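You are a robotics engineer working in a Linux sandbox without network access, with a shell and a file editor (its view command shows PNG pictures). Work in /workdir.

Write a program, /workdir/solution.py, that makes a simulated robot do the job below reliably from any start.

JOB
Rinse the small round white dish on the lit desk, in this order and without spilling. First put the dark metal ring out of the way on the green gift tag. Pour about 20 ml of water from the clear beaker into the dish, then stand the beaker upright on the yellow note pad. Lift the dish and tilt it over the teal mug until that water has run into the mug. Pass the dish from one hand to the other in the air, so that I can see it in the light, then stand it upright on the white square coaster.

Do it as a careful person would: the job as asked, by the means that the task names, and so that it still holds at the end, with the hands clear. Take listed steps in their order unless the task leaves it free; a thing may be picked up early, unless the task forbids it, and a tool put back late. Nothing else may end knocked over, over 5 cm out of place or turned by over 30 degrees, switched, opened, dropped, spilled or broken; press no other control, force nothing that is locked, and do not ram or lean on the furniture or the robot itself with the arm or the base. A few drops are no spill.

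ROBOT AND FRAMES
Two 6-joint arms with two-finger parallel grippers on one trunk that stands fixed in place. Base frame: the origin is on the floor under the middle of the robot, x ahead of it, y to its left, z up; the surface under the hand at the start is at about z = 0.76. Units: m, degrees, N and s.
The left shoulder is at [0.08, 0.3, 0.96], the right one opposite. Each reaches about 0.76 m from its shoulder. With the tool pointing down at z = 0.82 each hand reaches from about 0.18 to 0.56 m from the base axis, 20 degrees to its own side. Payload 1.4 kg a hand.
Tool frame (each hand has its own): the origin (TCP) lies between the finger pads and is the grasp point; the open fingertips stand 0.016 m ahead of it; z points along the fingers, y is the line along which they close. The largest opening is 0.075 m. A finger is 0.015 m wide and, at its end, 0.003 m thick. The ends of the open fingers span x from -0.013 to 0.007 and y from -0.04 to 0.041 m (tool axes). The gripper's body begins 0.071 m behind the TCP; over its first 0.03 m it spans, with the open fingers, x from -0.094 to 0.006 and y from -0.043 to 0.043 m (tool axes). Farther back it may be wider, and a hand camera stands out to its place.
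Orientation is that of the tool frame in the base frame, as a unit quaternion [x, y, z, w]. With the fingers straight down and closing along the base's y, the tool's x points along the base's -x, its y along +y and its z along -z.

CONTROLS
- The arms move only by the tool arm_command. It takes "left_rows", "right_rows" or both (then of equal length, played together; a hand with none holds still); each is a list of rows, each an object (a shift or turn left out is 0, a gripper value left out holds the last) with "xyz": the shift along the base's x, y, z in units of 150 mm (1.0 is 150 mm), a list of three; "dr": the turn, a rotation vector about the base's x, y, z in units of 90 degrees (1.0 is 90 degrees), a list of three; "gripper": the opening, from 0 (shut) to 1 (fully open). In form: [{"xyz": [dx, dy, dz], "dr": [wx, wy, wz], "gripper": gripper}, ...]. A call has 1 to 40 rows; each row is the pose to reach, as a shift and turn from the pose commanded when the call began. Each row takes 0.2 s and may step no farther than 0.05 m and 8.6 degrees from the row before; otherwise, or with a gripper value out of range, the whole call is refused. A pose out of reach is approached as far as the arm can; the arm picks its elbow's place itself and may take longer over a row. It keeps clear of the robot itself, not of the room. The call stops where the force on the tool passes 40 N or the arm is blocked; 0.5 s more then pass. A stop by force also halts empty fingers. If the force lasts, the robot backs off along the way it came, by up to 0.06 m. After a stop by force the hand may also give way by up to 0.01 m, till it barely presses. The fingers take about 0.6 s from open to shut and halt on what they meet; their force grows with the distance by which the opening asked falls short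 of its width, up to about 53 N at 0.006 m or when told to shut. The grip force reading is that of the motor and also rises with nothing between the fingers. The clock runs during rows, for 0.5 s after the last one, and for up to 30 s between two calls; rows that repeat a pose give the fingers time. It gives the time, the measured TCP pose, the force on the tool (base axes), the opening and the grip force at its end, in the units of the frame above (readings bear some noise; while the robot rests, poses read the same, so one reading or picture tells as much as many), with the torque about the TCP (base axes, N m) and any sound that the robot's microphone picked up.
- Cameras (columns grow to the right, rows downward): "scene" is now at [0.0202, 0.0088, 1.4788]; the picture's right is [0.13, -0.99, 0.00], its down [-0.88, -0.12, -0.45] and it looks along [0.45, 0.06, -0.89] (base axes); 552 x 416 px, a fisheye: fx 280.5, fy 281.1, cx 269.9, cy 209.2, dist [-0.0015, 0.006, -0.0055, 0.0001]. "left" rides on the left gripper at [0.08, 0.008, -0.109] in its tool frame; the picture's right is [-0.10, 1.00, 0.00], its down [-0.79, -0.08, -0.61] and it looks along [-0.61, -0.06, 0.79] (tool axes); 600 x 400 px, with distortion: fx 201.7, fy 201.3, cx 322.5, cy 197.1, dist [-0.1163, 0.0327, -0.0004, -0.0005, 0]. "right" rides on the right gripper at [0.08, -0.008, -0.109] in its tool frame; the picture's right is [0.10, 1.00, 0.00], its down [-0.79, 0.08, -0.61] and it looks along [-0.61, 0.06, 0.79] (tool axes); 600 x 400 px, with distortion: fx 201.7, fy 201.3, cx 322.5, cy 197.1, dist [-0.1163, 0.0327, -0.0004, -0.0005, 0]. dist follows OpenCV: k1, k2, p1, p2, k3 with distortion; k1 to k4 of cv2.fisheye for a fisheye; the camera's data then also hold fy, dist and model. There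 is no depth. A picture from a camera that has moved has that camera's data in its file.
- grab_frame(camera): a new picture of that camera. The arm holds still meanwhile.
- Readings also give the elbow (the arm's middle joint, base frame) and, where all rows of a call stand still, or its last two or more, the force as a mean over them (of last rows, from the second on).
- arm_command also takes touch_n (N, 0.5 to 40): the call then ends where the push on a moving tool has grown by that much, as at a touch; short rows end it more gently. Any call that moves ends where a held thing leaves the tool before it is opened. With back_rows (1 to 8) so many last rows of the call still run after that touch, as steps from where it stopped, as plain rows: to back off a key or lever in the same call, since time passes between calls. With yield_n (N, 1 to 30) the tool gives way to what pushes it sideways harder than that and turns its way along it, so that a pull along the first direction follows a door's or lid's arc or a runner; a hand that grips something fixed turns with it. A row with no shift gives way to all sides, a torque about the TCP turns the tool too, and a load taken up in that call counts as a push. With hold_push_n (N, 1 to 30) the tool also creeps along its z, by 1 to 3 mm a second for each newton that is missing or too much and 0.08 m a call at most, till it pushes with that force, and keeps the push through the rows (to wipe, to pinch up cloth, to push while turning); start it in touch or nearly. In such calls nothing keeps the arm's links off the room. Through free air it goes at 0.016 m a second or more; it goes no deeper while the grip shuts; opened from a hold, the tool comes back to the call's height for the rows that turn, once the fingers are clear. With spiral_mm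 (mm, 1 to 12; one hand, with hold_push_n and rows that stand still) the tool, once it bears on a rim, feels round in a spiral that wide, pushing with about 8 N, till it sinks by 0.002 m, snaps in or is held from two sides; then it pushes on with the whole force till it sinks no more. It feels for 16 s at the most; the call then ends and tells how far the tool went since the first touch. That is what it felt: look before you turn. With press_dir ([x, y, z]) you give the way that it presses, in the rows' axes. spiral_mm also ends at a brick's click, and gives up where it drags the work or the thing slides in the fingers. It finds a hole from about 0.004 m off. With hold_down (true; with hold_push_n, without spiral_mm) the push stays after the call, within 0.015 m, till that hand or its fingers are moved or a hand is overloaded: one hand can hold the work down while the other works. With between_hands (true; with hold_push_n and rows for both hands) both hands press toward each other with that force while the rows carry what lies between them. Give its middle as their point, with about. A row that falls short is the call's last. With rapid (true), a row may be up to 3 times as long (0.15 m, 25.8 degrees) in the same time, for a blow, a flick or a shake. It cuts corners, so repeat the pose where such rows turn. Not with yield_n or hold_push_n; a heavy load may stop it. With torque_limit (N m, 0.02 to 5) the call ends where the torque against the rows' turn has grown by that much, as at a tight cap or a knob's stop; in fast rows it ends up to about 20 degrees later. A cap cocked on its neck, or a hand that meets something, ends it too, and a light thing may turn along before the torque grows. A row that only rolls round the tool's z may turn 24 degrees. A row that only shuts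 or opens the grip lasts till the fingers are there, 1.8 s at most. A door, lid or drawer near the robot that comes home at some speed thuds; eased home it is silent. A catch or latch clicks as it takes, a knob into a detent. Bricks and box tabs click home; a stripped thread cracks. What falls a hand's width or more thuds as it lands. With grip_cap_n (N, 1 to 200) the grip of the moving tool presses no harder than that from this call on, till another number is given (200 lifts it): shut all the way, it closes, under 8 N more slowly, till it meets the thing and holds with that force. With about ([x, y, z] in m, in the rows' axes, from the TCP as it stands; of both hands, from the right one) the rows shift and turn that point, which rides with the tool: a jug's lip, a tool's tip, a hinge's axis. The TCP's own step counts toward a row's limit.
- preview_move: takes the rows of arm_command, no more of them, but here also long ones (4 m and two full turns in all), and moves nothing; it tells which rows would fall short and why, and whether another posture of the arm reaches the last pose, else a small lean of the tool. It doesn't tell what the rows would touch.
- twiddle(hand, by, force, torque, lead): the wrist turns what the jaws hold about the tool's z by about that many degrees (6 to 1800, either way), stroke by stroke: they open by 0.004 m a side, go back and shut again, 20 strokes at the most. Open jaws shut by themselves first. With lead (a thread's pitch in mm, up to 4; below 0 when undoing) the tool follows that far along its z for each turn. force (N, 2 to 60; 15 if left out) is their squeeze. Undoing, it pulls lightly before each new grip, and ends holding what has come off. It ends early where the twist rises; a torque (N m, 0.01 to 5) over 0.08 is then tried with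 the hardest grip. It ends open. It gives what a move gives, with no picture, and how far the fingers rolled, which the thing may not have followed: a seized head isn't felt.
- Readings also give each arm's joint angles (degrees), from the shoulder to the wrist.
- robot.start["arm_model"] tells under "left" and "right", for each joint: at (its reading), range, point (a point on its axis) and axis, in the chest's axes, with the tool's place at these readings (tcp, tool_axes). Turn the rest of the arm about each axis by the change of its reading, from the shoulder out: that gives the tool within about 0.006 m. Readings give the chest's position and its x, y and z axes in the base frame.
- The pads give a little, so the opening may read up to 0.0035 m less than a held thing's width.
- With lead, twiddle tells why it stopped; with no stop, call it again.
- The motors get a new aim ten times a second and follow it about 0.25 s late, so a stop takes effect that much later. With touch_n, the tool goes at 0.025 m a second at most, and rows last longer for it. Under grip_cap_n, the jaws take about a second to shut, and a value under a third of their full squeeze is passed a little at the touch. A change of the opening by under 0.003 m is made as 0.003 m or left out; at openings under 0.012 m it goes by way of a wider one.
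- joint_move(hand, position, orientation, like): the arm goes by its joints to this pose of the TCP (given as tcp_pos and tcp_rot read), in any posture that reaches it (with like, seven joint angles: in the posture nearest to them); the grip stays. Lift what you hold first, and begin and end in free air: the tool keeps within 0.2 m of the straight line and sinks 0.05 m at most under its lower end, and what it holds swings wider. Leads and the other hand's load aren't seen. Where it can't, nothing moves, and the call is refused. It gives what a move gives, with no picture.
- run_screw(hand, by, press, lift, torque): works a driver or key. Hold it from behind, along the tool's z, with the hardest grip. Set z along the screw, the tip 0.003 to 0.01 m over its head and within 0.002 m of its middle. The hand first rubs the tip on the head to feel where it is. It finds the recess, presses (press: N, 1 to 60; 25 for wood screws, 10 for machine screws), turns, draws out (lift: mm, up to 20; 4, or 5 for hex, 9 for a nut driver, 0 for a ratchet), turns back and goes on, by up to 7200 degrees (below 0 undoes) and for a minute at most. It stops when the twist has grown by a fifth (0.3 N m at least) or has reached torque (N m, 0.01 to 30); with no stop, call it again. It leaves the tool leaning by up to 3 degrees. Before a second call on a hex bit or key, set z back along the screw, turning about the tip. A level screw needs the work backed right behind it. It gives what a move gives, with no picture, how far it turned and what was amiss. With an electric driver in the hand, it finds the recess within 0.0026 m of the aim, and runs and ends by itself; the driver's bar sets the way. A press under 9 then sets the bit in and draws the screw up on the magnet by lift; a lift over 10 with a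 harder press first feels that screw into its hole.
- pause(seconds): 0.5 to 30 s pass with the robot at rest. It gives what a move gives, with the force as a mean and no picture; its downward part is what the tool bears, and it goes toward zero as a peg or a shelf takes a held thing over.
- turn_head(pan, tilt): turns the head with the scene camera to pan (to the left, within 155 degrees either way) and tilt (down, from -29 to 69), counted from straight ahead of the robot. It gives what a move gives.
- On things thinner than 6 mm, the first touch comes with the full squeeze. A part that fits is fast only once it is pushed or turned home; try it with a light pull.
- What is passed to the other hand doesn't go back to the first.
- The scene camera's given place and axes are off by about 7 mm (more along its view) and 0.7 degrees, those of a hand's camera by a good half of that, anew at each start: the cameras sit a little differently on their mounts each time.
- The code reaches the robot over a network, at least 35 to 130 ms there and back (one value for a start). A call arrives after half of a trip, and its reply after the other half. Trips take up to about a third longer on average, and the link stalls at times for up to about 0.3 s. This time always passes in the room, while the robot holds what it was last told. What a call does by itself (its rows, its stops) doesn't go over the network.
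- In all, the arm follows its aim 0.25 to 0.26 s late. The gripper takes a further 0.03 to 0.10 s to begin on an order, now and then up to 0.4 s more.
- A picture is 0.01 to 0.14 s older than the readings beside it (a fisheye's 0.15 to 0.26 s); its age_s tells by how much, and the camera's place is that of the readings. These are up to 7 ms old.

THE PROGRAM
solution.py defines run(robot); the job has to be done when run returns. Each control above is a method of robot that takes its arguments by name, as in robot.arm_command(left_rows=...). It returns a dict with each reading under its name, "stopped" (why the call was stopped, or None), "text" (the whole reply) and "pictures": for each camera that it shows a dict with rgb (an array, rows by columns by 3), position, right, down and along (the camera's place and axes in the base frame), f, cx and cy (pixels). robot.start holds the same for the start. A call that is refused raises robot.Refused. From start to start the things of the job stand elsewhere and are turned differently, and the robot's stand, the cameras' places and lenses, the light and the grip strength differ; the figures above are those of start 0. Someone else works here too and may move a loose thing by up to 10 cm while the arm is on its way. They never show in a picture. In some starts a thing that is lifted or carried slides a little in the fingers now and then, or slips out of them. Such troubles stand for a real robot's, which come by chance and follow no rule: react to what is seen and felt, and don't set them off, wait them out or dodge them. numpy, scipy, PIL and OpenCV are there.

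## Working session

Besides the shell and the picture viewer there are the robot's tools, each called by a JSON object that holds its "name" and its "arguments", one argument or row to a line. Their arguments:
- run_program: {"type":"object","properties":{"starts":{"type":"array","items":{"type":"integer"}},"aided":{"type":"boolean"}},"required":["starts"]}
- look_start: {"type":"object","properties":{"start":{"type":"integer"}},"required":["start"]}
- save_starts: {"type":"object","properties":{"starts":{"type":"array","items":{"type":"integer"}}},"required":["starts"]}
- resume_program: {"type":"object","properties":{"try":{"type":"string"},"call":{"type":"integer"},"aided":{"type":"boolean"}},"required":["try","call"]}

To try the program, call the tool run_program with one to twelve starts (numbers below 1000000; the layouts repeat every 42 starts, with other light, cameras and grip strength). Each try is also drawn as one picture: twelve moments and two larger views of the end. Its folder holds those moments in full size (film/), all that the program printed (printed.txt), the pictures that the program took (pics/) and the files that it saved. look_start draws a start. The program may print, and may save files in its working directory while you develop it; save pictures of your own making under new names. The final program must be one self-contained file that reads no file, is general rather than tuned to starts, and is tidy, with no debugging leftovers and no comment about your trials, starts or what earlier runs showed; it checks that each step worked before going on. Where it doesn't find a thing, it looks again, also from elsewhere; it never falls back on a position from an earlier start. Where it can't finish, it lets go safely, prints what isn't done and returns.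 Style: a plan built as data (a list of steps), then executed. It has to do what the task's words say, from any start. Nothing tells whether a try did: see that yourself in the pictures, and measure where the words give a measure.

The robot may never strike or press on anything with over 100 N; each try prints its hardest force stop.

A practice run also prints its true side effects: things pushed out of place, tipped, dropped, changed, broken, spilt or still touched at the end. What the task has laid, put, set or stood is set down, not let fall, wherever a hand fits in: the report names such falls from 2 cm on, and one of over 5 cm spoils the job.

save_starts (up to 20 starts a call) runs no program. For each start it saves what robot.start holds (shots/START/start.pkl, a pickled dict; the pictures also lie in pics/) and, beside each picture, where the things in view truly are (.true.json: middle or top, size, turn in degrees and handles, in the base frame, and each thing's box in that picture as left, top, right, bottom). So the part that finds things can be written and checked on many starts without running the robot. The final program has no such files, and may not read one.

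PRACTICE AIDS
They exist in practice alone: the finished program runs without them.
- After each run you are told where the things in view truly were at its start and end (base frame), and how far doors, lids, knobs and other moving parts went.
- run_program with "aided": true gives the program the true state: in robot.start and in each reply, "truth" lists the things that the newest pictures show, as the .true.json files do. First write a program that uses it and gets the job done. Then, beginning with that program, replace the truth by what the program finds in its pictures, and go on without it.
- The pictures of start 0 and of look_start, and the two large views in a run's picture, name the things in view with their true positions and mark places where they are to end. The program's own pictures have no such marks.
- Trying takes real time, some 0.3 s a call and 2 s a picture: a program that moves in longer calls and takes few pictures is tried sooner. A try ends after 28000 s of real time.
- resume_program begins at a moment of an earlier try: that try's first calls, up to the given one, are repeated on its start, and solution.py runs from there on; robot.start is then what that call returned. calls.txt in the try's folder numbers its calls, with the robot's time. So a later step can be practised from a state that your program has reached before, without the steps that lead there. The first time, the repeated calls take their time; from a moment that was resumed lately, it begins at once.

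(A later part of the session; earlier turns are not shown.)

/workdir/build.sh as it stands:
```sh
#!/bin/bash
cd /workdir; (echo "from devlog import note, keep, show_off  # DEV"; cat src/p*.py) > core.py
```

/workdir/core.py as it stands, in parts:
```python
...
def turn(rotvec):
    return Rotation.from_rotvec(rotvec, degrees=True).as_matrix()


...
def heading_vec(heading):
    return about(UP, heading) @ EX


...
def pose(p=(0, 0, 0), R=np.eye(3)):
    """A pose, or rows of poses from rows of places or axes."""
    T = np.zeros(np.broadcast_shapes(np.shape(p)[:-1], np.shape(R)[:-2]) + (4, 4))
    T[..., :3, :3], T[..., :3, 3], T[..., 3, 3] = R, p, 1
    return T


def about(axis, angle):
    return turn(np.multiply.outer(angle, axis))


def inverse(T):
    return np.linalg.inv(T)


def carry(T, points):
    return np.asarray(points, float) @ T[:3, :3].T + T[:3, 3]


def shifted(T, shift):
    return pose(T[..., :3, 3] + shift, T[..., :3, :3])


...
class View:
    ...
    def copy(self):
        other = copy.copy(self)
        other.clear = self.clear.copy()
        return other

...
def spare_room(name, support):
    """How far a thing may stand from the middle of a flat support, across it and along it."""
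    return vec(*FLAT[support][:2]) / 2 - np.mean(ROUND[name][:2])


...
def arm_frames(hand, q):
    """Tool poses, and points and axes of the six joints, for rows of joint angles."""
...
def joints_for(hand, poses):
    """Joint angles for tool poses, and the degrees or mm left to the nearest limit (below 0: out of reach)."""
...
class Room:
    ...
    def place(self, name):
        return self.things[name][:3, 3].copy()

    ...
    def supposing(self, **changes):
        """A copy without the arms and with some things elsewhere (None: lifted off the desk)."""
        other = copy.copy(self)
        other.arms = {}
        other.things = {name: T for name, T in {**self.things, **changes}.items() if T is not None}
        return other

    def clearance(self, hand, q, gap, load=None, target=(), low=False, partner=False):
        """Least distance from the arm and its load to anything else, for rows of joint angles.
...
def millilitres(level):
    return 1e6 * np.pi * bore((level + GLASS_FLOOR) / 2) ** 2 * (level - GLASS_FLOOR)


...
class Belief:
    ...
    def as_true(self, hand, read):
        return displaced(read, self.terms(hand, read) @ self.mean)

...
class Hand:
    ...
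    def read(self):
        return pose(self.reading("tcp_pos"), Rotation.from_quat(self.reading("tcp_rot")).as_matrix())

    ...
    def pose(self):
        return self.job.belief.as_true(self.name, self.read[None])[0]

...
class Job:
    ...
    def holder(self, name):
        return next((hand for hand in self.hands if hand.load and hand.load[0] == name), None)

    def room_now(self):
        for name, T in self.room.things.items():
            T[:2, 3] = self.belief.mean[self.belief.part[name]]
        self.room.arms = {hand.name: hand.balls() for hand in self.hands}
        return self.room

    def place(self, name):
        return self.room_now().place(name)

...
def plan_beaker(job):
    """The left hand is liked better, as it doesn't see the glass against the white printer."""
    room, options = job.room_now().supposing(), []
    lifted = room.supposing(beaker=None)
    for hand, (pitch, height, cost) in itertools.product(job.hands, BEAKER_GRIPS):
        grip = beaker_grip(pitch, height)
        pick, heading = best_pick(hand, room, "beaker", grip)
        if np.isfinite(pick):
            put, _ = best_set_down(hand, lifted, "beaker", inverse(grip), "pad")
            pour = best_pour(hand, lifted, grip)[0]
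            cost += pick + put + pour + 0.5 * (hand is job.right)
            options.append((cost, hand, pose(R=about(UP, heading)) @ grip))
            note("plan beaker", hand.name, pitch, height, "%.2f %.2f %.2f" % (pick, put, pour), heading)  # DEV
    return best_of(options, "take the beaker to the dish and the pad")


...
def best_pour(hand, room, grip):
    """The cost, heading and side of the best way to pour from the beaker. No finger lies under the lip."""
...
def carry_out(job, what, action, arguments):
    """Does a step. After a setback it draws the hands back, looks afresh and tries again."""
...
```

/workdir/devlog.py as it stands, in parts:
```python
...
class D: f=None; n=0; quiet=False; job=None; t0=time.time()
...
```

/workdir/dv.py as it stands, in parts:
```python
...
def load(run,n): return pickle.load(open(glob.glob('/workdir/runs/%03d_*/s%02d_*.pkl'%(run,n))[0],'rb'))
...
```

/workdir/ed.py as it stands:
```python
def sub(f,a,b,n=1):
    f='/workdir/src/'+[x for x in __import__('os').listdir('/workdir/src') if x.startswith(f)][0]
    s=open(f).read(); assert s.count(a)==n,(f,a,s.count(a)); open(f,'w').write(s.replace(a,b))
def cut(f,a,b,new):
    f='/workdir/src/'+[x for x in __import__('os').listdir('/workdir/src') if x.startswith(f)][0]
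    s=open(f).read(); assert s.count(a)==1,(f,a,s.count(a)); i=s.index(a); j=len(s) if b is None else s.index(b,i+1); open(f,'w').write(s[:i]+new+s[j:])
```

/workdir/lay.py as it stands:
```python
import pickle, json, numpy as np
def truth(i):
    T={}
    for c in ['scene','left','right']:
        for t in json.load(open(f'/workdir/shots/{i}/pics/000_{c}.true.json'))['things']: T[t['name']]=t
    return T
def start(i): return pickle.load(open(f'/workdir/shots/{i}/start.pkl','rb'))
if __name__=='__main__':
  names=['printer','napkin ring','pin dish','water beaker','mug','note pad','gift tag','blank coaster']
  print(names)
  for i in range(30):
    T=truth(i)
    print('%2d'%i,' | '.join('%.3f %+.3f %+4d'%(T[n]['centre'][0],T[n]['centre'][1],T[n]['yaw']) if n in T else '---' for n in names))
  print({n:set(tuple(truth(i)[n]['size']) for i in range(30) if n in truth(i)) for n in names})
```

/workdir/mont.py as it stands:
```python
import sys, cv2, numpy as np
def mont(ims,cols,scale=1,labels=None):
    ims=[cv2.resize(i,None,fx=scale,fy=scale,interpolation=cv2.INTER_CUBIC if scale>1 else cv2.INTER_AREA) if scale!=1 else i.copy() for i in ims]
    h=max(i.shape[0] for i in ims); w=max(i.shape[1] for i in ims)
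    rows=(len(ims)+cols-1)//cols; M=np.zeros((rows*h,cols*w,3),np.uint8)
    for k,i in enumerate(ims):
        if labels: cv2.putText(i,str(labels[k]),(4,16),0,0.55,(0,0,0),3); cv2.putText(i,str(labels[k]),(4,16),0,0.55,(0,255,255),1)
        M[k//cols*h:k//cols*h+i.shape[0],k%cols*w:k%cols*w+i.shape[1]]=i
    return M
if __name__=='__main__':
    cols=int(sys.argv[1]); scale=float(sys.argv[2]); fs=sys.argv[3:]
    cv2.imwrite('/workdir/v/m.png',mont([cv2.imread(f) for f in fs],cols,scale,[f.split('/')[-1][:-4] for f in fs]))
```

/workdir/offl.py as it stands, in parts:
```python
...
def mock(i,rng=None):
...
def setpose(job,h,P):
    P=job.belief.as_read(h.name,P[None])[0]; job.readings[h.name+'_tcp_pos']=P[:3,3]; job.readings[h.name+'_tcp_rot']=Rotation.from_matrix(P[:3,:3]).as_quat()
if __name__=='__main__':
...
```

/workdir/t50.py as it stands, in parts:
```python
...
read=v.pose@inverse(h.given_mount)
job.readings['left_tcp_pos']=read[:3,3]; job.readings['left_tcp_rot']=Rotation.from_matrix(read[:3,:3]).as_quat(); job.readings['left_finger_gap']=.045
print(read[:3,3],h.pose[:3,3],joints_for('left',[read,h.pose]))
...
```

```bash
cd /workdir && cat dv.py | head -40; cat t35.py | head -40; sed -n 200,330p src/p8*.py; python - <<'EOF'
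from offl import *
np.set_printoptions(precision=3,suppress=True,linewidth=200)
for i in range(30):
    j=mock(i); D=j.place('dish'); print(i,D[:2],*[n[:3]+str(((j.place(n)-D)[:2]*1000).round().astype(int)) for n in ('beaker','mug','tag','coaster','pad')])
EOF
```

```text
from core import *
import core, pickle, glob, json
from mont import mont
from lay import start, truth
np.set_printoptions(precision=4,suppress=True,linewidth=200)
NAMES={'ring':'napkin ring','dish':'pin dish','beaker':'water beaker','mug':'mug','tag':'gift tag','pad':'note pad','coaster':'blank coaster'}
def tpose(t): return pose([t['centre'][0],t['centre'][1],t['foot_top_z'][0]],turn(UP*t['yaw']))
def nominal_mount(h):
    s=1 if h=='left' else -1
    A=np.array([[-.0975*s,.9952,0],[0,0,0],[-.609,-.0597*s,.791]]); A[1]=np.cross(A[2],A[0])
    return pose([.08,.008*s,-.1091],Rotation.from_matrix(A.T).as_matrix())
def calib(pics,h,gap=.075):
    vs=[View(p) for p in pics]
    for v in vs: v.pose=nominal_mount(h)
    o=finger_outlines(h,gap); G=grid(*[span(.012,.0015)]*3); sc=sum(search_outline(v,o,np.eye(4),G) for v in vs)
    T,q,_=fit_outline(vs,lambda e:o,pose(G[sc.argmax()]),[.004]*3+[.3]*3); return inverse(T)@nominal_mount(h),q
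def show(v,items,s=2,crop=None,gamma=False,mask=False):
    im=v.rgb[:,:,::-1].copy()
    if gamma: im=np.uint8(np.sqrt(im/255)*255)
    if mask: im[v.clear==0]=im[v.clear==0]*[.6,.6,.6]+[70,0,0]
    x0,y0=0,0
    if crop is not None: x0,y0,w,h=[int(c) for c in crop]; x0=min(max(x0,0),im.shape[1]-w); y0=min(max(y0,0),im.shape[0]-h); im=im[y0:y0+h,x0:x0+w]
    b=cv2.resize(im,None,fx=s,fy=s,interpolation=cv2.INTER_CUBIC)
    for it in items:
        n,T=it[:2]; col=it[2] if len(it)>2 else (255,0,255)
        for o in (outlines_of(n,carry(inverse(T),v.eye)) if isinstance(n,str) else n):
            for u in o.drawn(v,T)[0]: cv2.circle(b,tuple(np.int32(np.clip(((u-[x0,y0])+.5)*s*8,-1e5,1e5))),8,col,-1,cv2.LINE_AA,3)
    return b
def save(ims,cols,labels=None): cv2.imwrite('/workdir/v/m.png',mont(ims,cols,1,labels))
def load(run,n): return pickle.load(open(glob.glob('/workdir/runs/%03d_*/s%02d_*.pkl'%(run,n))[0],'rb'))
def kload(run,n):
    d=pickle.load(open(glob.glob('/workdir/runs/%03d_*/k%03d_*.pkl'%(run,n))[0],'rb')); v=View.__new__(View); v.__dict__.update(d['view']); v.log=np.log(v.rgb.astype(np.float32)+12); d['view']=v; return d
def zoom(v,c,w,h,s,flip=True,stretch=None,items=()):
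    im=show(v,items,s,(c[0]-w//2,c[1]-h//2,w,h))
    if stretch: lo,hi=stretch; im=np.uint8(np.clip((im.astype(float)-lo)*255/(hi-lo),0,255))
    return im[::-1,::-1].copy() if flip else im
def kl(run,st,n):
    d=pickle.load(open(glob.glob('/workdir/runs/%03d_start%d/k%03d_*.pkl'%(run,st,n))[0],'rb')); v=View.__new__(View); v.__dict__.update(d['view']); v.log=np.log(v.rgb.astype(np.float32)+12); d['view']=v; return d
def jpgs(run,st,ns,cols=2,s=0.5):
    fs=[glob.glob('/workdir/runs/%03d_start%d/k%03d_*.jpg'%(run,st,n))[0] for n in ns]
from offl import *
import sys,pickle
def cases(n=4,seed=0):
    rng=np.random.default_rng(seed); out=[]
    for i in range(30):
        job=mock(i); r=job.room_now(); k=0; tries=0
        while k<n and tries<500:
            tries+=1
            p=r.place('mug')+rng.uniform(.06,.1)*heading_vec(rng.uniform(0,360)); rel=p-r.corner
            if rel[0]<.03 or rel[1]<.035 or (rel[0]>.15 and rel[1]<.08): continue
            hp=p+.06*heading_vec(r.handle)
            bad=False
            for nm in THINGS:
                if nm in('mug','ring'): continue
                rad=ROUND[nm][1] if nm in ROUND else FLAT[nm][1]*.55
                if np.hypot(*(p-r.place(nm))[:2])<rad+.047 or np.hypot(*(hp-r.place(nm))[:2])<rad+.02: bad=True
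            if bad: continue
            out.append((i,p)); k+=1
    return out
def staged(i,p,stage=2):
    job=mock(i); job.put('mug',pose(p),.002)
    if stage>0: job.put('ring',pose(job.place('tag')+.001*UP),.002)
    if stage>1: job.put('beaker',pose(job.place('pad')+.012*UP),.002)
    return job
if __name__=='__main__':
    core.note=lambda *a:None; res=[]
    for i,p in cases():
        job=staged(i,p); room=job.room_now().supposing(dish=None)
        c=[last_grips(h,room)[0][0] for h in job.hands]
        res.append((i,p,c))
        if min(c)>4: print(i,(p-job.room.corner)[:2].round(3),'coaster',(job.place('coaster')-job.room.corner)[:2].round(3),np.round(c,1),flush=True)
    pickle.dump(res,open('mugcases.pkl','wb')); print(len(res),np.histogram([min(r[2]) for r in res],[0,1,2,4,6,9,14,1e9,np.inf])[0])

def last_grips(hand, room):
    """The best grips with which a hand may take the dish over, each with the cost of reaching the coaster."""
    options = []
    for slant, flip in itertools.product((-10, 0, 15, 30, 45), (1, -1)):
        grip = dish_grip(slant, flip)
        options.append((best_set_down(hand, room, "dish", inverse(grip), "coaster")[0] + (slant / 35) ** 2, grip))
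    return sorted(options, key=first)[:4]


def tipped(name, lips, headings, tilts, sides):
    """Poses of a vessel that is tilted toward `headings`, with the rim's point at angle `sides` placed at `lips`."""
    _, top, height = ROUND[name]
    return pose(lips, about(UP, headings) @ about(EY, tilts)) @ pose(-vec(top, 0, height), about(UP, -sides))


def over_dish(dish, heading, side, tilts):
    """Poses of the beaker with its lip over the dish, as low as its wall and its foot allow."""
    height = ROUND["beaker"][2]
    _, dish_top, dish_height = ROUND["dish"]
    slope = np.radians(np.clip(tilts, 1, 89))
    over_rim = dish_height + 0.011 + np.minimum(dish_top / np.tan(slope), height * np.cos(slope))
    over_desk = 0.013 + height * np.cos(slope)
    lips = dish + np.multiply.outer(np.maximum(over_rim, over_desk), UP)
    return tipped("beaker", lips, heading, tilts, side)


def over_mug(hand, room, heading, twist, side, tilts):
    """Poses of the dish with its lip over the mug, as low as its wall allows. It swings by `twist` as it tips."""
    wall = ROUND["dish"][2] / np.sin(np.radians(DISH_SLOPE))
    rise = ROUND["mug"][2] + 0.012 + wall * np.sin(np.radians(np.maximum(DISH_SLOPE - tilts, 0)))
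    headings = heading + twist * tilts / EMPTYING_TILT
    aim = room.place("mug") - 1.5 * room.leeway * heading_vec(facing(hand, room.place("mug")))
    return tipped("dish", aim + np.multiply.outer(rise, UP) + 0.008 * heading_vec(headings), headings, tilts, side)


def best_pour(hand, room, grip):
    """The cost, heading and side of the best way to pour from the beaker. No finger lies under the lip."""
    dish, hand_sign = room.place("dish"), MIRROR[hand.name]
    tries = grid(span(60, 10), (20, 35, 50, 60))
    headings = facing(hand, dish) + hand_sign * (tries[:, 0] - 30 - tries[:, 1])
    sides = heading_of(grip[:3, 2]) - hand_sign * tries[:, 1]
    poses = np.array([over_dish(dish, h, s, vec(0, 30, 50, 65, 80)) for h, s in zip(headings, sides)]) @ grip
    costs = strain(hand, room, poses, 0.07, ("beaker", inverse(grip)), target=("dish",), low=True)
    costs += (tries[:, 0] / 40) ** 2 + ((tries[:, 1] - 50) / 20) ** 2
    return costs.min(), headings[costs.argmin()], sides[costs.argmin()]


def best_emptying(hand, room, grip, tool_heading):
    """The cost, heading, twist and side of the best way to tip the dish over the mug, away from the fingers."""
    swings, twists, asides = grid(span(90, 15), span(40, 20), span(90, 15)).T
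    sides = heading_of(-grip[:3, 3]) + asides
    headings = tool_heading + swings + sides - heading_of(grip[:3, 2])
    poses = np.stack([over_mug(hand, room, headings, twists, sides, tilt) for tilt in (0, 30, 55, 75, EMPTYING_TILT)], 1)
    costs = strain(hand, room, poses @ grip, 0.004, ("dish", inverse(grip)), margin=12, target=("mug",))
    costs += (swings / 90) ** 2 + (twists / 45) ** 2 + (asides / 120) ** 2
    return costs.min(), headings[costs.argmin()], twists[costs.argmin()], sides[costs.argmin()]


def best_passing(giver, room, held, grips):
    """The cost, the giver's pose and the taker's grip of the best way to pass the dish."""
    taker, room, swings, options = giver.job.other(giver), room.supposing(), span(70, 10), []

    def from_own_side(hand, grip):
        return pose(R=about(UP, swings - 90 * MIRROR[hand.name] - heading_of(-grip[:3, 3]))) @ grip

    gives = from_own_side(giver, held)
    for depth, rise, tilt in grid((0.07,), (0.11, 0.15), span(20, 20)):
        dish = pose(vec(room.corner[0] + depth, 0, DESK_Z + rise), about(EY, tilt))
        give = strain(giver, room, dish @ gives, 0.004, ("dish", inverse(held))) + (swings / 90) ** 2 + (tilt / 20) ** 2
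        for later, grip in grips:
            takes = from_own_side(taker, grip)
            take = strain(taker, room, dish @ approach_of("dish", takes), OPENING_ON_WAY) + later
            costs = give[:, None] + take + ((swings[:, None] - swings) / 35) ** 2
            options += [(costs[i, k], dish @ gives[i], held @ inverse(gives[i]) @ takes[k]) for i, k in np.argwhere(np.isfinite(costs))]
    best = (np.inf, None, None)
    for cost, held_out, grip in sorted(options, key=first)[:150]:
        if cost < best[0]:
            middles, radii = arm_balls(giver.name, joints_for(giver.name, held_out)[0], hand_balls(giver.name, OPENING["dish"]))
            room.arms = {giver.name: (middles[0], radii)}
            way = held_out @ inverse(held) @ approach_of("dish", grip)
            best = min(best, (cost + strain(taker, room, way[None], OPENING_ON_WAY)[0], held_out, grip), key=first)
    note("plan passing", giver.name, "%.2f" % best[0])  # DEV
    return best
0 [0.47 0.03] bea[  0 140] mug[  -3 -161] tag[229  98] coa[209 -44] pad[ 95 135]
1 [0.47 0.03] bea[-17 102] mug[ -33 -140] tag[211   3] coa[120 -40] pad[129  55]
2 [0.47 0.03] bea[  0 140] mug[  57 -186] tag[105  17] coa[ 211 -127] pad[ 95 135]
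3 [ 0.42 -0.02] bea[  0 140] mug[   0 -194] tag[128  11] coa[235  -2] pad[ 95 105]
4 [0.47 0.03] bea[  0 140] mug[ -16 -167] tag[217  62] coa[195 -72] pad[118  99]
5 [0.42 0.03] bea[  0 104] mug[  74 -177] tag[218  62] coa[192 -92] pad[115  51]
6 [ 0.47 -0.07] bea[  0 140] mug[  67 -197] tag[211  67] coa[203 -65] pad[ 95 135]
7 [0.42 0.03] bea[  0 140] mug[  27 -169] tag[240  57] coa[ 195 -135] pad[126  67]
8 [ 0.42 -0.02] bea[  0 140] mug[  19 -144] tag[204  64] coa[194 -67] pad[ 95 135]
9 [ 0.42 -0.02] bea[-15  98] mug[  37 -168] tag[143  32] coa[172 -67] pad[ 95 135]
10 [ 0.47 -0.02] bea[-4 92] mug[ -24 -157] tag[206  74] coa[165 -89] pad[118  93]
11 [0.47 0.03] bea[  0 140] mug[  15 -170] tag[245 -15] coa[131  19] pad[ 95 135]
12 [ 0.42 -0.07] bea[-39  99] mug[ -25 -195] tag[231  66] coa[163 -96] pad[ 95 135]
13 [0.42 0.03] bea[  0 140] mug[  72 -184] tag[253  40] coa[204 -89] pad[ 95 135]
14 [ 0.47 -0.07] bea[-25 102] mug[ -23 -148] tag[228  70] coa[238 -46] pad[117  92]
15 [ 0.47 -0.02] bea[-11  90] mug[ -49 -124] tag[225 -28] coa[129 -53] pad[ 95 135]
16 [0.42 0.03] bea[-22 100] mug[ -37 -110] tag[120  55] coa[ 160 -116] pad[ 95 135]
17 [ 0.47 -0.07] bea[  0 140] mug[ -11 -187] tag[135   7] coa[ 152 -123] pad[ 95 135]
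18 [ 0.47 -0.02] bea[-43 103] mug[  25 -203] tag[229  -9] coa[ 153 -122] pad[ 95 135]
19 [ 0.47 -0.02] bea[-34 105] mug[ -11 -172] tag[123   6] coa[241  22] pad[ 95 135]
20 [0.47 0.03] bea[  0 140] mug[  23 -137] tag[170  -3] coa[ 143 -136] pad[ 95 135]
21 [0.47 0.03] bea[  0 140] mug[  28 -142] tag[120  55] coa[160 -37] pad[ 95 135]
22 [ 0.47 -0.02] bea[  0 140] mug[  17 -147] tag[113  71] coa[152 -46] pad[238 105]
23 [0.42 0.03] bea[-51 102] mug[  -3 -193] tag[224  83] coa[247 -71] pad[113  91]
24 [ 0.42 -0.02] bea[-22  91] mug[ -41 -186] tag[225  96] coa[ 210 -123] pad[121  39]
25 [0.42 0.03] bea[-23 101] mug[  40 -137] tag[243  69] coa[209 -49] pad[97 80]
26 [ 0.47 -0.02] bea[ -7 108] mug[  21 -162] tag[178  51] coa[202 -76] pad[ 95 135]
27 [ 0.42 -0.02] bea[-11  96] mug[ 111 -124] tag[125  11] coa[237 -11] pad[112 108]
28 [ 0.42 -0.02] bea[  0 140] mug[  77 -156] tag[215  96] coa[190 -70] pad[ 95 135]
29 [ 0.52 -0.02] bea[  0 140] mug[  28 -190] tag[125  24] coa[218 -56] pad[ 95 135]
```

```bash
cd /workdir && cat > t52.py <<'EOF'
"""Kinematic dry run of the whole plan on mixed layouts."""
from offl import *
import sys, io, contextlib
core.note=core.keep=lambda *a,**k:None
BASE=[mock(i) for i in range(30)]
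def layout(seed):
    rng=np.random.default_rng(seed)
    while True:
        job=mock(int(rng.integers(30))); D=job.place('dish'); P={}
        for n in ('beaker','mug','tag','coaster','pad'):
            b=BASE[rng.integers(30)]; T=b.room_now().things[n].copy(); T[:3,3]+=D-b.place('dish'); T[:2,3]+=rng.normal(0,.006,2)
            if n in FLAT and n!='pad': T[:3,:3]=about(UP,rng.uniform(0,360))
            P[n]=T
        P['dish']=pose(D); hd=rng.uniform(0,360)
        rad={'beaker':.037,'mug':.045,'dish':.043,'tag':.04,'coaster':.055,'pad':.046}
        ok=all(np.hypot(*(P[a]-P[b])[:2,3])>rad[a]+rad[b]+.008 for a,b in itertools.combinations(rad,2))
        hp=P['mug'][:3,3]+.06*heading_vec(hd)
        ok&=all(np.hypot(*(P[a][:3,3]-hp)[:2])>rad[a]+.025 for a in rad if a!='mug')
        ok&=max(P['tag'][0,3]-.71,P['coaster'][0,3]-.73,P['pad'][0,3]-.71)<0
        if ok: break
    for n,T in P.items(): job.put(n,T,.002)
    job.room.handle=hd
    for h in job.hands: job.belief.mean[job.belief.part[h.name]][20:22]=rng.normal(0,.007,2)
    return job,rng
class Refused(Exception): pass
def dry(seed,verbose=False):
    job,rng=layout(seed); job.robot=NS(Refused=Refused); worst={}; step=['']
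    def send(h,commands,gap=None,**o):
        room=job.room_now(); true=job.belief.as_true(h.name,np.array(commands))
        if gap is not None:
            g=gap if gap>0 else {'ring':.033,'beaker':.067,'dish':.003}[h.near]
            job.readings[h.name+'_finger_gap']=g
        tg=tuple(THINGS) ; r=room.supposing(); 
        free=r.clearance(h.name,joints_for(h.name,true)[0],h.gap,h.load,target=tg if h.near and not h.load else (h.near,'dish','pad','mug'),low=True).min()
        if free<worst.get(step[0],(1,))[0]:
            f=sys._getframe(); names=[]
            while f: names.append(f.f_code.co_name); f=f.f_back
            worst[step[0]]=(free,'<'.join(names[2:6]))
        P=commands[-1]; h.command=P; P=arm_frames(h.name,joints_for(h.name,P)[0]+rng.normal(0,.15,6)*(np.abs(P-h.read).max()>1e-3))[0][0]
        job.readings[h.name+'_tcp_pos']=P[:3,3]; job.readings[h.name+'_tcp_rot']=Rotation.from_matrix(P[:3,:3]).as_quat(); job.readings['clock']=0
    Hand.send=send
    def look(h,snapshot=None):
        h.view=None; h.load_fit=1
        if h.load and getattr(h,'jogged',None)!=h.load[0]:
            h.jogged=h.load[0]; s,a={'ring':(.001,1.5),'beaker':(.002,1),'dish':(.002,3)}[h.load[0]]
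            h.load=h.load[0],h.load[1]@pose(rng.normal(0,s,3),turn(rng.normal(0,a,3)))
    Hand.look=look; Hand.snapshot=lambda h:(None,None); Hand.calibrate=lambda h,v:1
    def spot(h,name,*a):
        job.belief.mean[job.belief.part[h.name]][20:22]+=rng.normal(0,.0012,2); return True
    Hand.spot=spot; Hand.find=lambda h,n,e,*a:(shifted(e,rng.normal(0,.0015,3)),1,None)
    Job.survey=lambda j,v=None:[]; Job.call=lambda j,*a,**k:None; core.find_everything=lambda j:None
    fill=rng.uniform(112,163); lev=np.interp(fill,[millilitres(x) for x in np.linspace(.01,.1,50)],np.linspace(.01,.1,50))
    core.waterline=lambda *a:0; core.level_of=lambda w:(lev,1); core.pool=lambda v,d:20*(job.dips>0)*(job.holder('dish') is None)
    buf=io.StringIO(); t=time.time(); done=True
    with contextlib.redirect_stdout(buf):
        for st in PLAN[1:]:
            step[0]=st[0]
            if not carry_out(job,*st): done=False; break
    w=min(worst.items(),key=lambda x:x[1][0]); sb=buf.getvalue().splitlines()
    print(seed,'ok' if done else 'FAIL','%.0fs'%(time.time()-t),'worst %.0f mm'%(w[1][0]*1000),w[0][:22],w[1][1],len(sb),sorted(set(sb)),flush=True)
    if verbose: print(worst)
    return job
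if __name__=='__main__':
    for s in range(int(sys.argv[1]),int(sys.argv[2]),2): dry(s)
EOF
export OMP_NUM_THREADS=1 OPENBLAS_NUM_THREADS=1; (timeout 500 python t52.py 0 20 > o0.txt 2>&1 & timeout 500 python t52.py 1 20 > o1.txt 2>&1; wait); cat o0.txt o1.txt | cut -c1-300
```

```text
0 ok 13s worst -2 mm stand the beaker on th follow<let_go<set_down<carry_out 0 []
2 ok 14s worst -6 mm stand the beaker on th follow<let_go<set_down<carry_out 0 []
4 ok 10s worst -5 mm stand the beaker on th follow<let_go<set_down<carry_out 0 []
6 ok 19s worst -3 mm stand the beaker on th follow<let_go<set_down<carry_out 1 ["Setback in 'stand the beaker on the note pad': the beaker doesn't stand on the pad."]
8 ok 15s worst -3 mm stand the beaker on th follow<let_go<set_down<carry_out 0 []
10 ok 13s worst -5 mm stand the beaker on th follow<let_go<set_down<carry_out 0 []
12 ok 19s worst -3 mm stand the beaker on th follow<let_go<set_down<carry_out 0 []
14 ok 10s worst -5 mm stand the beaker on th follow<let_go<set_down<carry_out 0 []
16 ok 20s worst -4 mm stand the beaker on th follow<let_go<set_down<carry_out 0 []
18 ok 13s worst -3 mm stand the beaker on th follow<let_go<set_down<carry_out 0 []
1 ok 17s worst -4 mm stand the beaker on th follow<let_go<set_down<carry_out 0 []
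3 ok 12s worst -4 mm stand the beaker on th let_go<set_down<carry_out<dry 0 []
5 ok 15s worst -5 mm stand the beaker on th let_go<set_down<carry_out<dry 0 []
7 ok 12s worst -5 mm stand the beaker on th follow<let_go<set_down<carry_out 0 []
9 ok 12s worst -4 mm stand the beaker on th let_go<set_down<carry_out<dry 0 []
11 ok 15s worst -5 mm stand the beaker on th follow<let_go<set_down<carry_out 1 ["Setback in 'stand the beaker on the note pad': the beaker doesn't stand on the pad."]
13 ok 25s worst -6 mm stand the beaker on th follow<let_go<set_down<carry_out 3 ["Setback in 'check that everything stands in its place': the beaker doesn't stand on the pad.", "Setback in 'stand the beaker on the note pad': the beaker doesn't stand on the pad."]
15 ok 15s worst -4 mm stand the beaker on th follow<let_go<set_down<carry_out 0 []
17 ok 16s worst -5 mm stand the beaker on th follow<let_go<set_down<carry_out 1 ["Setback in 'stand the beaker on the note pad': the beaker doesn't stand on the pad."]
19 ok 19s worst -3 mm stand the beaker on th let_go<set_down<carry_out<dry 4 ["Setback in 'check that everything stands in its place': there is no room to take the beaker to the dish and the pad.", "Setback in 'stand the beaker on the note pad': the beaker doesn't stand on the pad."]
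```

```bash
cd /workdir && python - <<'EOF'
import re
s=open('t52.py').read()
s=s.replace("target=tg if h.near and not h.load else (h.near,'dish','pad','mug')","target=tg if not h.load and (h.near or 'let_go' in [f.name for f in __import__('traceback').extract_stack()]) else (h.near,'dish','pad','mug')")
open('t52.py','w').write(s)
EOF
cat > t53.py <<'EOF'
from t52 import *
for s in map(int,sys.argv[1:]):
    L=[]; core.note=lambda *a:L.append(a)
    j=layout(s)[0]; print({n:j.place(n)[:2].round(3).tolist() for n in THINGS})
    job=dry(s)
    for a in L:
        if a[0] in('set down','SETBACK','plan beaker'): print('  ',*a)
    print(carry(inverse(job.room.things['pad']),job.place('beaker')),spare_room('beaker','pad'))
EOF
export OMP_NUM_THREADS=1; python t53.py 6 19 | cut -c1-220
```

```text
{'mug': [0.487, -0.109], 'dish': [0.47, 0.03], 'beaker': [0.461, 0.14], 'ring': [0.47, 0.03], 'pad': [0.56, 0.172], 'tag': [0.696, 0.091], 'coaster': [0.652, -0.072]}
6 ok 19s worst -0 mm stand the beaker on th let_go<set_down<carry_out<dry 1 ["Setback in 'stand the beaker on the note pad': the beaker doesn't stand on the pad."]
   set down ring [0.    0.    0.001] 0.0 (array([[ 22.2897,  67.8336,  55.1626,   6.5524, 107.1399,  12.5375]]), array([25.1626]))
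   plan beaker left 28 0.055 2.10 0.31 0.76 -36.800664467951044
   plan beaker left 28 0.065 1.31 0.09 0.79 -36.800664467951044
   plan beaker left 33 0.055 2.32 0.06 0.79 -26.800664467951044
   plan beaker left 33 0.065 1.81 0.04 0.79 -21.800664467951044
   plan beaker left 38 0.065 2.31 0.03 0.79 -21.800664467951044
   plan beaker left 24 0.065 0.99 0.32 0.57 -41.800664467951044
   plan beaker left 20 0.075 0.79 0.31 0.56 3.1993355320489556
   plan beaker right 28 0.055 1.88 0.46 inf 47.66554516636428
   plan beaker right 28 0.065 1.11 0.31 inf 47.66554516636428
   plan beaker right 33 0.055 2.21 0.64 inf 47.66554516636428
   plan beaker right 33 0.065 1.71 0.43 inf 47.66554516636428
   plan beaker right 38 0.065 2.28 4.77 inf 47.66554516636428
   plan beaker right 24 0.065 0.73 0.44 inf 42.66554516636428
   plan beaker right 20 0.075 0.51 0.44 inf 37.66554516636428
   set down beaker [0.    0.    0.012] 0.0 (array([[ 16.269 ,  32.7452, 121.4609, -35.8558,  96.9209,   3.6983]]), array([52.1442]))
   SETBACK stand the beaker on the note pad the beaker doesn't stand on the pad
   plan beaker left 28 0.055 1.88 0.31 0.76 -14.358452816355046
   plan beaker left 28 0.065 1.11 0.09 0.79 -14.358452816355046
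   plan beaker left 33 0.055 2.21 0.06 0.79 -14.358452816355046
   plan beaker left 33 0.065 1.71 0.04 0.79 -14.358452816355046
   plan beaker left 38 0.065 2.28 0.03 0.79 -14.358452816355046
   plan beaker left 24 0.065 0.73 0.32 0.57 -14.358452816355046
   plan beaker left 20 0.075 0.48 0.31 0.56 -14.358452816355046
   plan beaker right 28 0.055 1.92 0.46 inf 34.685542913599164
   plan beaker right 28 0.065 1.15 0.31 inf 34.685542913599164
   plan beaker right 33 0.055 2.21 0.64 inf 44.685542913599164
   plan beaker right 33 0.065 1.72 0.43 inf 44.685542913599164
   plan beaker right 38 0.065 2.44 4.77 inf 44.685542913599164
   plan beaker right 24 0.065 0.81 0.44 inf 29.685542913599164
   plan beaker right 20 0.075 0.56 0.44 inf 29.685542913599164
   set down beaker [0.    0.    0.012] 0.0 (array([[ 16.3885,  33.026 , 119.5505, -34.828 ,  97.0648,   4.0088]]), array([53.172]))
   set down dish [0.    0.    0.004] 0.0 (array([[23.4494, 76.3923, 40.2788, 16.2427, 74.4322, 48.3592]]), array([9.5538]))
[-0.0026 -0.0121  0.012 ] [0.0033 0.0033]
{'mug': [0.495, -0.241], 'dish': [0.47, -0.07], 'beaker': [0.437, 0.031], 'ring': [0.47, -0.07], 'pad': [0.578, 0.05], 'tag': [0.685, -0.07], 'coaster': [0.628, -0.163]}
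19 ok 17s worst -2 mm stand the beaker on th follow<let_go<set_down<carry_out 4 ["Setback in 'check that everything stands in its place': there is no room to take the beaker to the dish and the pad.", "Setback in 'stand 
   set down ring [-0.0069 -0.0028  0.001 ] 0.0 (array([[20.027 , 68.9915, 49.9365, 17.4085, 89.4557, -2.3537]]), array([19.9365]))
   plan beaker left 28 0.055 1.92 0.32 0.61 -35.46157118225459
   plan beaker left 28 0.065 1.14 0.13 0.61 -35.46157118225459
   plan beaker left 33 0.055 2.22 0.11 0.61 -35.46157118225459
   plan beaker left 33 0.065 1.72 0.06 0.61 -35.46157118225459
   plan beaker left 38 0.065 2.29 0.04 0.76 -35.46157118225459
   plan beaker left 24 0.065 0.79 0.32 0.61 -35.46157118225459
   plan beaker left 20 0.075 0.58 0.31 0.61 -45.46157118225459
   plan beaker right 28 0.055 1.89 0.53 1.28 41.32776203821758
   plan beaker right 28 0.065 1.11 0.30 1.29 41.32776203821758
   plan beaker right 33 0.055 2.21 0.28 1.34 41.32776203821758
   plan beaker right 33 0.065 1.71 0.21 1.43 41.32776203821758
   plan beaker right 38 0.065 2.28 0.09 1.62 41.32776203821758
   plan beaker right 24 0.065 0.74 0.53 1.28 41.32776203821758
   plan beaker right 20 0.075 0.49 0.53 1.28 41.32776203821758
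   set down beaker [0.    0.    0.012] 0.0 (array([[ 28.3023,  42.7232,  99.4811, -22.3936, 102.4709,   7.1115]]), array([65.6064]))
   SETBACK stand the beaker on the note pad the beaker doesn't stand on the pad
   plan beaker left 28 0.055 1.89 0.32 0.61 -20.92272503790833
   plan beaker left 28 0.065 1.11 0.13 0.61 -25.92272503790833
   plan beaker left 33 0.055 2.21 0.11 0.61 -25.92272503790833
   plan beaker left 33 0.065 1.71 0.06 0.61 -25.92272503790833
   plan beaker left 38 0.065 2.28 0.04 0.71 -25.92272503790833
   plan beaker left 24 0.065 0.73 0.32 0.61 -20.92272503790833
   plan beaker left 20 0.075 0.51 0.31 0.61 -15.922725037908329
   plan beaker right 28 0.055 1.97 0.53 1.28 20.17959238213819
   plan beaker right 28 0.065 1.15 0.30 1.29 25.17959238213819
   plan beaker right 33 0.055 2.22 0.28 1.34 30.17959238213819
   plan beaker right 33 0.065 1.71 0.21 1.43 35.17959238213819
   plan beaker right 38 0.065 2.28 0.09 1.62 35.17959238213819
   plan beaker right 24 0.065 0.81 0.53 1.28 20.17959238213819
   plan beaker right 20 0.075 0.63 0.53 1.28 15.179592382138189
   set down beaker [0.    0.    0.012] 0.0 (array([[ 28.5634,  41.9229, 102.9355, -26.1339, 102.8415,   7.3267]]), array([61.8661]))
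   SETBACK stand the beaker on the note pad the beaker doesn't stand on the pad
   set down dish [0.    0.    0.004] 0.0 (array([[  41.0327,   73.0092,   49.0834,   12.7326,   90.8692, -103.3337]]), array([14.6663]))
   plan beaker left 28 0.055 1.89 0.32 inf -20.737924731701813
   plan beaker left 28 0.065 1.12 0.13 inf -20.737924731701813
   plan beaker left 33 0.055 2.21 0.11 inf -25.737924731701813
   plan beaker left 33 0.065 1.71 0.06 inf -25.737924731701813
   plan beaker left 38 0.065 2.28 0.04 inf -25.737924731701813
   plan beaker left 24 0.065 0.76 0.32 inf -15.737924731701813
   plan beaker left 20 0.075 0.51 0.31 inf -15.737924731701813
   plan beaker right 28 0.055 1.88 0.30 inf 35.252041545335835
   plan beaker right 28 0.065 1.11 0.07 inf 35.252041545335835
   plan beaker right 33 0.055 2.21 0.05 inf 35.252041545335835
   plan beaker right 33 0.065 1.71 0.03 inf 35.252041545335835
   plan beaker right 38 0.065 2.28 0.03 inf 35.252041545335835
   plan beaker right 24 0.065 0.72 0.30 inf 35.252041545335835
   plan beaker right 20 0.075 0.47 0.30 inf 35.252041545335835
   SETBACK check that everything stands in its place there is no room to take the beaker to the dish and the pad
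   plan beaker left 28 0.055 1.89 0.32 inf -20.737924731701813
   plan beaker left 28 0.065 1.12 0.13 inf -20.737924731701813
   plan beaker left 33 0.055 2.21 0.11 inf -25.737924731701813
   plan beaker left 33 0.065 1.71 0.06 inf -25.737924731701813
   plan beaker left 38 0.065 2.28 0.04 inf -25.737924731701813
   plan beaker left 24 0.065 0.76 0.32 inf -15.737924731701813
   plan beaker left 20 0.075 0.51 0.31 inf -15.737924731701813
   plan beaker right 28 0.055 1.88 0.30 inf 35.252041545335835
   plan beaker right 28 0.065 1.11 0.07 inf 35.252041545335835
   plan beaker right 33 0.055 2.21 0.05 inf 35.252041545335835
   plan beaker right 33 0.065 1.71 0.03 inf 35.252041545335835
   plan beaker right 38 0.065 2.28 0.03 inf 35.252041545335835
   plan beaker right 24 0.065 0.72 0.30 inf 35.252041545335835
   plan beaker right 20 0.075 0.47 0.30 inf 35.252041545335835
   SETBACK check that everything stands in its place there is no room to take the beaker to the dish and the pad
[0.0045 0.0143 0.012 ] [0.0033 0.0033]
```

```bash
cd /workdir && python - <<'EOF'
from ed import *
sub('p8','pour = best_pour(hand, lifted, grip)[0]','pour = 0.0 if job.emptied else best_pour(hand, lifted, grip)[0]')
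s=open('t52.py').read()
s=s.replace("BASE=[","core.FRICTION_LAG=np.zeros(6); core.JOINT_GIVE=np.zeros(6)\nBASE=[")
open('t52.py','w').write(s)
EOF
./build.sh; export OMP_NUM_THREADS=1 OPENBLAS_NUM_THREADS=1; (timeout 570 python t52.py 0 72 > o0.txt 2>&1 & timeout 570 python t52.py 1 72 > o1.txt 2>&1; wait); cat o0.txt o1.txt | wc -l; cat o0.txt o1.txt | grep -v "worst -\?[0-2] mm stand the beaker.* 0 \[\]" | cut -c1-300
```

```text
72
0 ok 12s worst 11 mm stand the beaker on th let_go<set_down<carry_out<dry 0 []
2 ok 13s worst 15 mm pour 20 ml into the di follow<line<holding<pour 0 []
4 ok 11s worst 12 mm stand the beaker on th let_go<set_down<carry_out<dry 0 []
6 ok 15s worst 12 mm stand the beaker on th let_go<set_down<carry_out<dry 0 []
8 ok 16s worst 16 mm pour 20 ml into the di follow<line<holding<pour 0 []
10 ok 12s worst 12 mm pass the dish to the o follow<let_go<pass_dish<carry_out 0 []
12 ok 18s worst 15 mm pour 20 ml into the di follow<line<holding<pour 0 []
14 ok 10s worst 15 mm pour 20 ml into the di follow<line<holding<pour 0 []
16 ok 15s worst 15 mm pour 20 ml into the di follow<line<holding<pour 0 []
18 ok 13s worst 15 mm pour 20 ml into the di follow<line<holding<pour 0 []
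20 ok 13s worst 14 mm put the ring on the gi follow<line<lower<set_down 0 []
22 ok 11s worst 9 mm stand the beaker on th let_go<set_down<carry_out<dry 0 []
24 ok 14s worst 10 mm stand the dish on the  follow<let_go<set_down<carry_out 0 []
26 ok 11s worst 16 mm pour 20 ml into the di follow<line<holding<pour 0 []
28 ok 15s worst 9 mm put the ring on the gi follow<line<lower<set_down 0 []
30 ok 18s worst 12 mm stand the dish on the  follow<let_go<set_down<carry_out 0 []
32 ok 11s worst 16 mm pour 20 ml into the di follow<line<holding<pour 0 []
34 ok 10s worst 15 mm pour 20 ml into the di follow<line<holding<pour 0 []
36 ok 24s worst 8 mm stand the dish on the  follow<line<settle<set_down 0 []
38 ok 16s worst 4 mm stand the dish on the  follow<let_go<set_down<carry_out 0 []
40 ok 25s worst 12 mm stand the dish on the  follow<line<lower<set_down 0 []
42 ok 15s worst 15 mm stand the beaker on th let_go<set_down<carry_out<dry 0 []
44 ok 20s worst 3 mm put the ring on the gi follow<line<lower<set_down 0 []
46 ok 11s worst 11 mm stand the beaker on th let_go<set_down<carry_out<dry 0 []
48 ok 19s worst 16 mm pour 20 ml into the di follow<line<holding<pour 0 []
50 ok 10s worst 13 mm stand the beaker on th let_go<set_down<carry_out<dry 0 []
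52 ok 12s worst 14 mm stand the beaker on th let_go<set_down<carry_out<dry 0 []
54 ok 15s worst 15 mm stand the dish on the  follow<line<lower<set_down 0 []
56 ok 13s worst 14 mm stand the dish on the  follow<line<settle<let_go 0 []
58 ok 12s worst 12 mm stand the beaker on th let_go<set_down<carry_out<dry 0 []
60 ok 10s worst 15 mm stand the beaker on th let_go<set_down<carry_out<dry 0 []
62 ok 11s worst 13 mm stand the beaker on th let_go<set_down<carry_out<dry 0 []
64 ok 18s worst 12 mm stand the beaker on th let_go<set_down<carry_out<dry 0 []
66 ok 16s worst 8 mm put the ring on the gi follow<line<lower<set_down 0 []
68 ok 31s worst 8 mm stand the dish on the  follow<let_go<set_down<carry_out 0 []
70 ok 13s worst 13 mm stand the beaker on th let_go<set_down<carry_out<dry 0 []
1 ok 21s worst 3 mm put the ring on the gi follow<line<lower<set_down 0 []
3 ok 13s worst 12 mm stand the beaker on th let_go<set_down<carry_out<dry 0 []
5 ok 14s worst 16 mm stand the beaker on th let_go<set_down<carry_out<dry 0 []
7 ok 10s worst 9 mm stand the beaker on th let_go<set_down<carry_out<dry 0 []
9 ok 12s worst 13 mm stand the dish on the  follow<let_go<set_down<carry_out 0 []
11 ok 11s worst 8 mm stand the dish on the  follow<let_go<set_down<carry_out 0 []
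13 ok 17s worst 3 mm put the ring on the gi follow<line<set_down<carry_out 0 []
15 ok 15s worst 8 mm stand the beaker on th let_go<set_down<carry_out<dry 0 []
17 ok 12s worst 16 mm stand the beaker on th let_go<set_down<carry_out<dry 0 []
19 ok 15s worst 14 mm stand the beaker on th let_go<set_down<carry_out<dry 0 []
21 ok 10s worst 13 mm pass the dish to the o follow<let_go<pass_dish<carry_out 0 []
23 ok 12s worst 15 mm pour 20 ml into the di follow<line<holding<pour 0 []
25 ok 14s worst 10 mm stand the beaker on th let_go<set_down<carry_out<dry 0 []
27 ok 14s worst 15 mm pour 20 ml into the di follow<line<holding<pour 0 []
29 ok 13s worst 6 mm put the ring on the gi follow<line<lower<set_down 0 []
31 ok 15s worst 15 mm stand the beaker on th let_go<set_down<carry_out<dry 0 []
33 ok 15s worst 4 mm stand the beaker on th let_go<set_down<carry_out<dry 0 []
35 ok 12s worst 14 mm stand the beaker on th let_go<set_down<carry_out<dry 0 []
37 ok 11s worst 13 mm empty the dish into th follow<empty_dish<carry_out<dry 0 []
39 ok 14s worst 12 mm stand the beaker on th let_go<set_down<carry_out<dry 0 []
41 ok 29s worst 9 mm stand the dish on the  follow<let_go<set_down<carry_out 0 []
43 ok 11s worst 12 mm stand the beaker on th let_go<set_down<carry_out<dry 0 []
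45 ok 20s worst 16 mm pour 20 ml into the di follow<line<holding<pour 0 []
47 ok 16s worst 14 mm stand the beaker on th let_go<set_down<carry_out<dry 0 []
49 ok 11s worst 14 mm stand the beaker on th let_go<set_down<carry_out<dry 0 []
51 ok 11s worst 12 mm put the ring on the gi follow<line<holding<set_down 0 []
53 ok 36s worst 7 mm stand the dish on the  follow<line<lower<set_down 0 []
55 ok 14s worst 15 mm stand the beaker on th let_go<set_down<carry_out<dry 0 []
57 ok 15s worst 10 mm put the ring on the gi follow<line<lower<set_down 0 []
59 ok 13s worst 15 mm pour 20 ml into the di follow<line<holding<pour 0 []
61 ok 14s worst 9 mm stand the dish on the  follow<let_go<set_down<carry_out 0 []
63 ok 14s worst 5 mm stand the dish on the  follow<let_go<set_down<carry_out 0 []
65 ok 20s worst 4 mm put the ring on the gi follow<let_go<set_down<carry_out 0 []
67 ok 12s worst 12 mm stand the beaker on th let_go<set_down<carry_out<dry 0 []
69 ok 11s worst 16 mm pour 20 ml into the di follow<line<holding<pour 0 []
71 ok 12s worst 12 mm stand the beaker on th let_go<set_down<carry_out<dry 0 []
```

```bash
cd /workdir && python - <<'EOF'
s=open('t52.py').read()
s=s.replace("        P['dish']=pose(D); hd=rng.uniform(0,360)\n","""        P['dish']=pose(D); hd=rng.uniform(0,360)
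        if seed>=1000:
            P['mug'][:3,3]+=rng.uniform(.06,.1)*heading_vec(rng.uniform(0,360)); rel=P['mug'][:3,3]-job.room.corner
            if rel[0]<.03 or rel[1]<.035 or (rel[0]>.15 and rel[1]<.08): continue
""")
open('t52.py','w').write(s)
EOF
export OMP_NUM_THREADS=1 OPENBLAS_NUM_THREADS=1; nohup python t52.py 100 400 > o0.txt 2>&1 &
cd /workdir; export OMP_NUM_THREADS=1 OPENBLAS_NUM_THREADS=1; nohup python t52.py 1000 1240 > o1.txt 2>&1 &
cd /workdir; cat t32.py; ls runs/047_start30/pics/*.png | xargs -n1 basename | tr '\n' ' '; cat runs/047_start30/calls.txt | tr '\n' ';'
```

```text
from dv import *
import sys,re
ims=[];lab=[]
for a in sys.argv[1:]:
    r,st=map(int,a.split(':')); dr='runs/%03d_start%d/'%(r,st); log=open(dr+'log.txt').read()
    L=re.findall(r'(?:LEVEL \S+ margin (\S+) ml (\S+) pool (\S+))|(PULSE)',log); seq=[]; cur=[]
    for m,ml,p,pu in L:
        if pu: seq.append(cur); cur=[]
        else: cur=(float(ml),float(p),float(m))
    seq.append(cur); f=seq[0][0]
    print(a,'fill %.0f'%f,' '.join('| out %.1f in %.1f'%(f-s[0],s[1]) for s in seq[1:]), re.findall(r'pour plan (.*)',log)[0][:40], re.findall(r'PULSE.*(\[.*\])',log))
    ks=re.findall(r'> k(\d+)_\w+_dish',log[log.find('===== 6'):])
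    d=kl(r,st,int(ks[0])); v=d['view']; D=d['hand']['things']['dish'][:3,3]
    ims.append(topdown(v,D+[0,.06,0],0,half=.085,res=.0005)); lab.append(a)
save(ims,6,lab)
000_left.png 000_right.png 000_scene.png 006_scene.png 008_left.png 011_left.png 013_left.png 016_scene.png 018_right.png 021_right.png 024_right.png 026_scene.png 027_scene.png 030_left.png 032_left.png 037_left.png 038_scene.png 041_left.png 043_left.png 051_left.png 054_scene.png 055_scene.png 058_left.png 060_left.png 065_left.png 066_left.png 067_scene.png 069_left.png 071_left.png 074_left.png 080_left.png 083_left.png 089_left.png 090_scene.png 092_left.png 094_left.png 102_left.png 104_scene.png 105_scene.png 107_left.png 110_left.png 112_left.png 116_left.png 117_scene.png 119_left.png 121_left.png 126_left.png 127_scene.png 129_left.png 131_right.png 134_right.png 139_right.png 142_scene.png 144_right.png 146_right.png 154_right.png 157_scene.png 158_scene.png 1 2.8 s arm_command;2 5.7 s arm_command;3 7.0 s turn_head;4 8.2 s pause;5 8.3 s grab_frame;6 13.1 s arm_command;7 13.2 s grab_frame;8 16.1 s arm_command;9 16.2 s grab_frame;10 20.3 s arm_command;11 20.4 s grab_frame;12 24.3 s arm_command;13 24.5 s grab_frame;14 29.1 s arm_command;15 29.3 s grab_frame;16 33.0 s arm_command;17 33.1 s grab_frame;18 38.8 s arm_command;19 38.9 s grab_frame;20 43.4 s arm_command;21 43.5 s grab_frame;22 44.5 s grab_frame;23 51.9 s arm_command;24 52.0 s grab_frame;25 54.5 s arm_command;26 54.6 s grab_frame;27 57.1 s arm_command;28 58.4 s arm_command;29 61.0 s arm_command;30 61.2 s grab_frame;31 61.5 s grab_frame;32 69.2 s arm_command;33 69.3 s grab_frame;34 72.2 s arm_command;35 72.3 s grab_frame;36 74.2 s arm_command;37 76.1 s arm_command;38 77.7 s arm_command;39 78.9 s arm_command;40 81.6 s arm_command;41 81.7 s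 grab_frame;42 86.8 s arm_command;43 86.9 s grab_frame;44 87.1 s grab_frame;45 92.4 s arm_command;46 92.6 s grab_frame;47 94.6 s arm_command;48 94.8 s grab_frame;49 98.0 s arm_command;50 99.3 s arm_command;51 101.9 s arm_command;52 102.0 s grab_frame;53 102.5 s grab_frame;54 102.9 s grab_frame;55 105.6 s arm_command;56 105.7 s grab_frame;57 108.0 s arm_command;58 108.2 s grab_frame;59 113.2 s arm_command;60 113.4 s grab_frame;61 115.3 s arm_command;62 118.3 s arm_command;63 121.6 s arm_command;64 123.8 s arm_command;65 124.0 s grab_frame;66 128.9 s arm_command;67 129.0 s grab_frame;68 130.9 s arm_command;69 133.2 s arm_command;70 136.4 s arm_command;71 138.7 s arm_command;72 138.8 s grab_frame;73 139.5 s grab_frame;74 143.0 s arm_command;75 143.1 s grab_frame;76 146.1 s arm_command;77 146.3 s grab_frame;78 148.2 s arm_command;79 150.1 s arm_command;80 151.7 s arm_command;81 153.8 s arm_command;82 156.2 s arm_command;83 156.4 s grab_frame;84 160.5 s arm_command;85 160.6 s grab_frame;86 160.9 s grab_frame;87 168.4 s arm_command;88 168.5 s grab_frame;89 170.9 s arm_command;90 171.0 s grab_frame;91 173.5 s arm_command;92 173.6 s grab_frame;93 175.6 s arm_command;94 176.8 s arm_command;95 179.5 s arm_command;96 179.6 s grab_frame;97 179.9 s grab_frame;98 184.4 s arm_command;99 184.5 s grab_frame;100 186.9 s arm_command;101 187.1 s grab_frame;102 193.1 s arm_command;103 196.3 s pause;104 200.5 s arm_command;105 200.6 s grab_frame;106 201.0 s grab_frame;107 205.9 s arm_command;108 206.1 s grab_frame;109 210.0 s arm_command;110 210.2 s grab_frame;111 213.6 s arm_command;112 213.7 s grab_frame;113 216.2 s arm_command;114 217.5 s arm_command;115 219.1 s arm_command;116 221.8 s arm_command;117 221.9 s grab_frame;118 226.9 s arm_command;119 227.1 s grab_frame;120 235.9 s arm_command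;121 236.1 s grab_frame;122 238.6 s arm_command;123 238.8 s grab_frame;124 240.7 s arm_command;125 242.5 s arm_command;126 244.1 s arm_command;127 245.5 s arm_command;128 247.1 s arm_command;129 249.5 s arm_command;130 249.7 s grab_frame;131 256.0 s arm_command;132 256.2 s grab_frame;133 256.4 s grab_frame;
```

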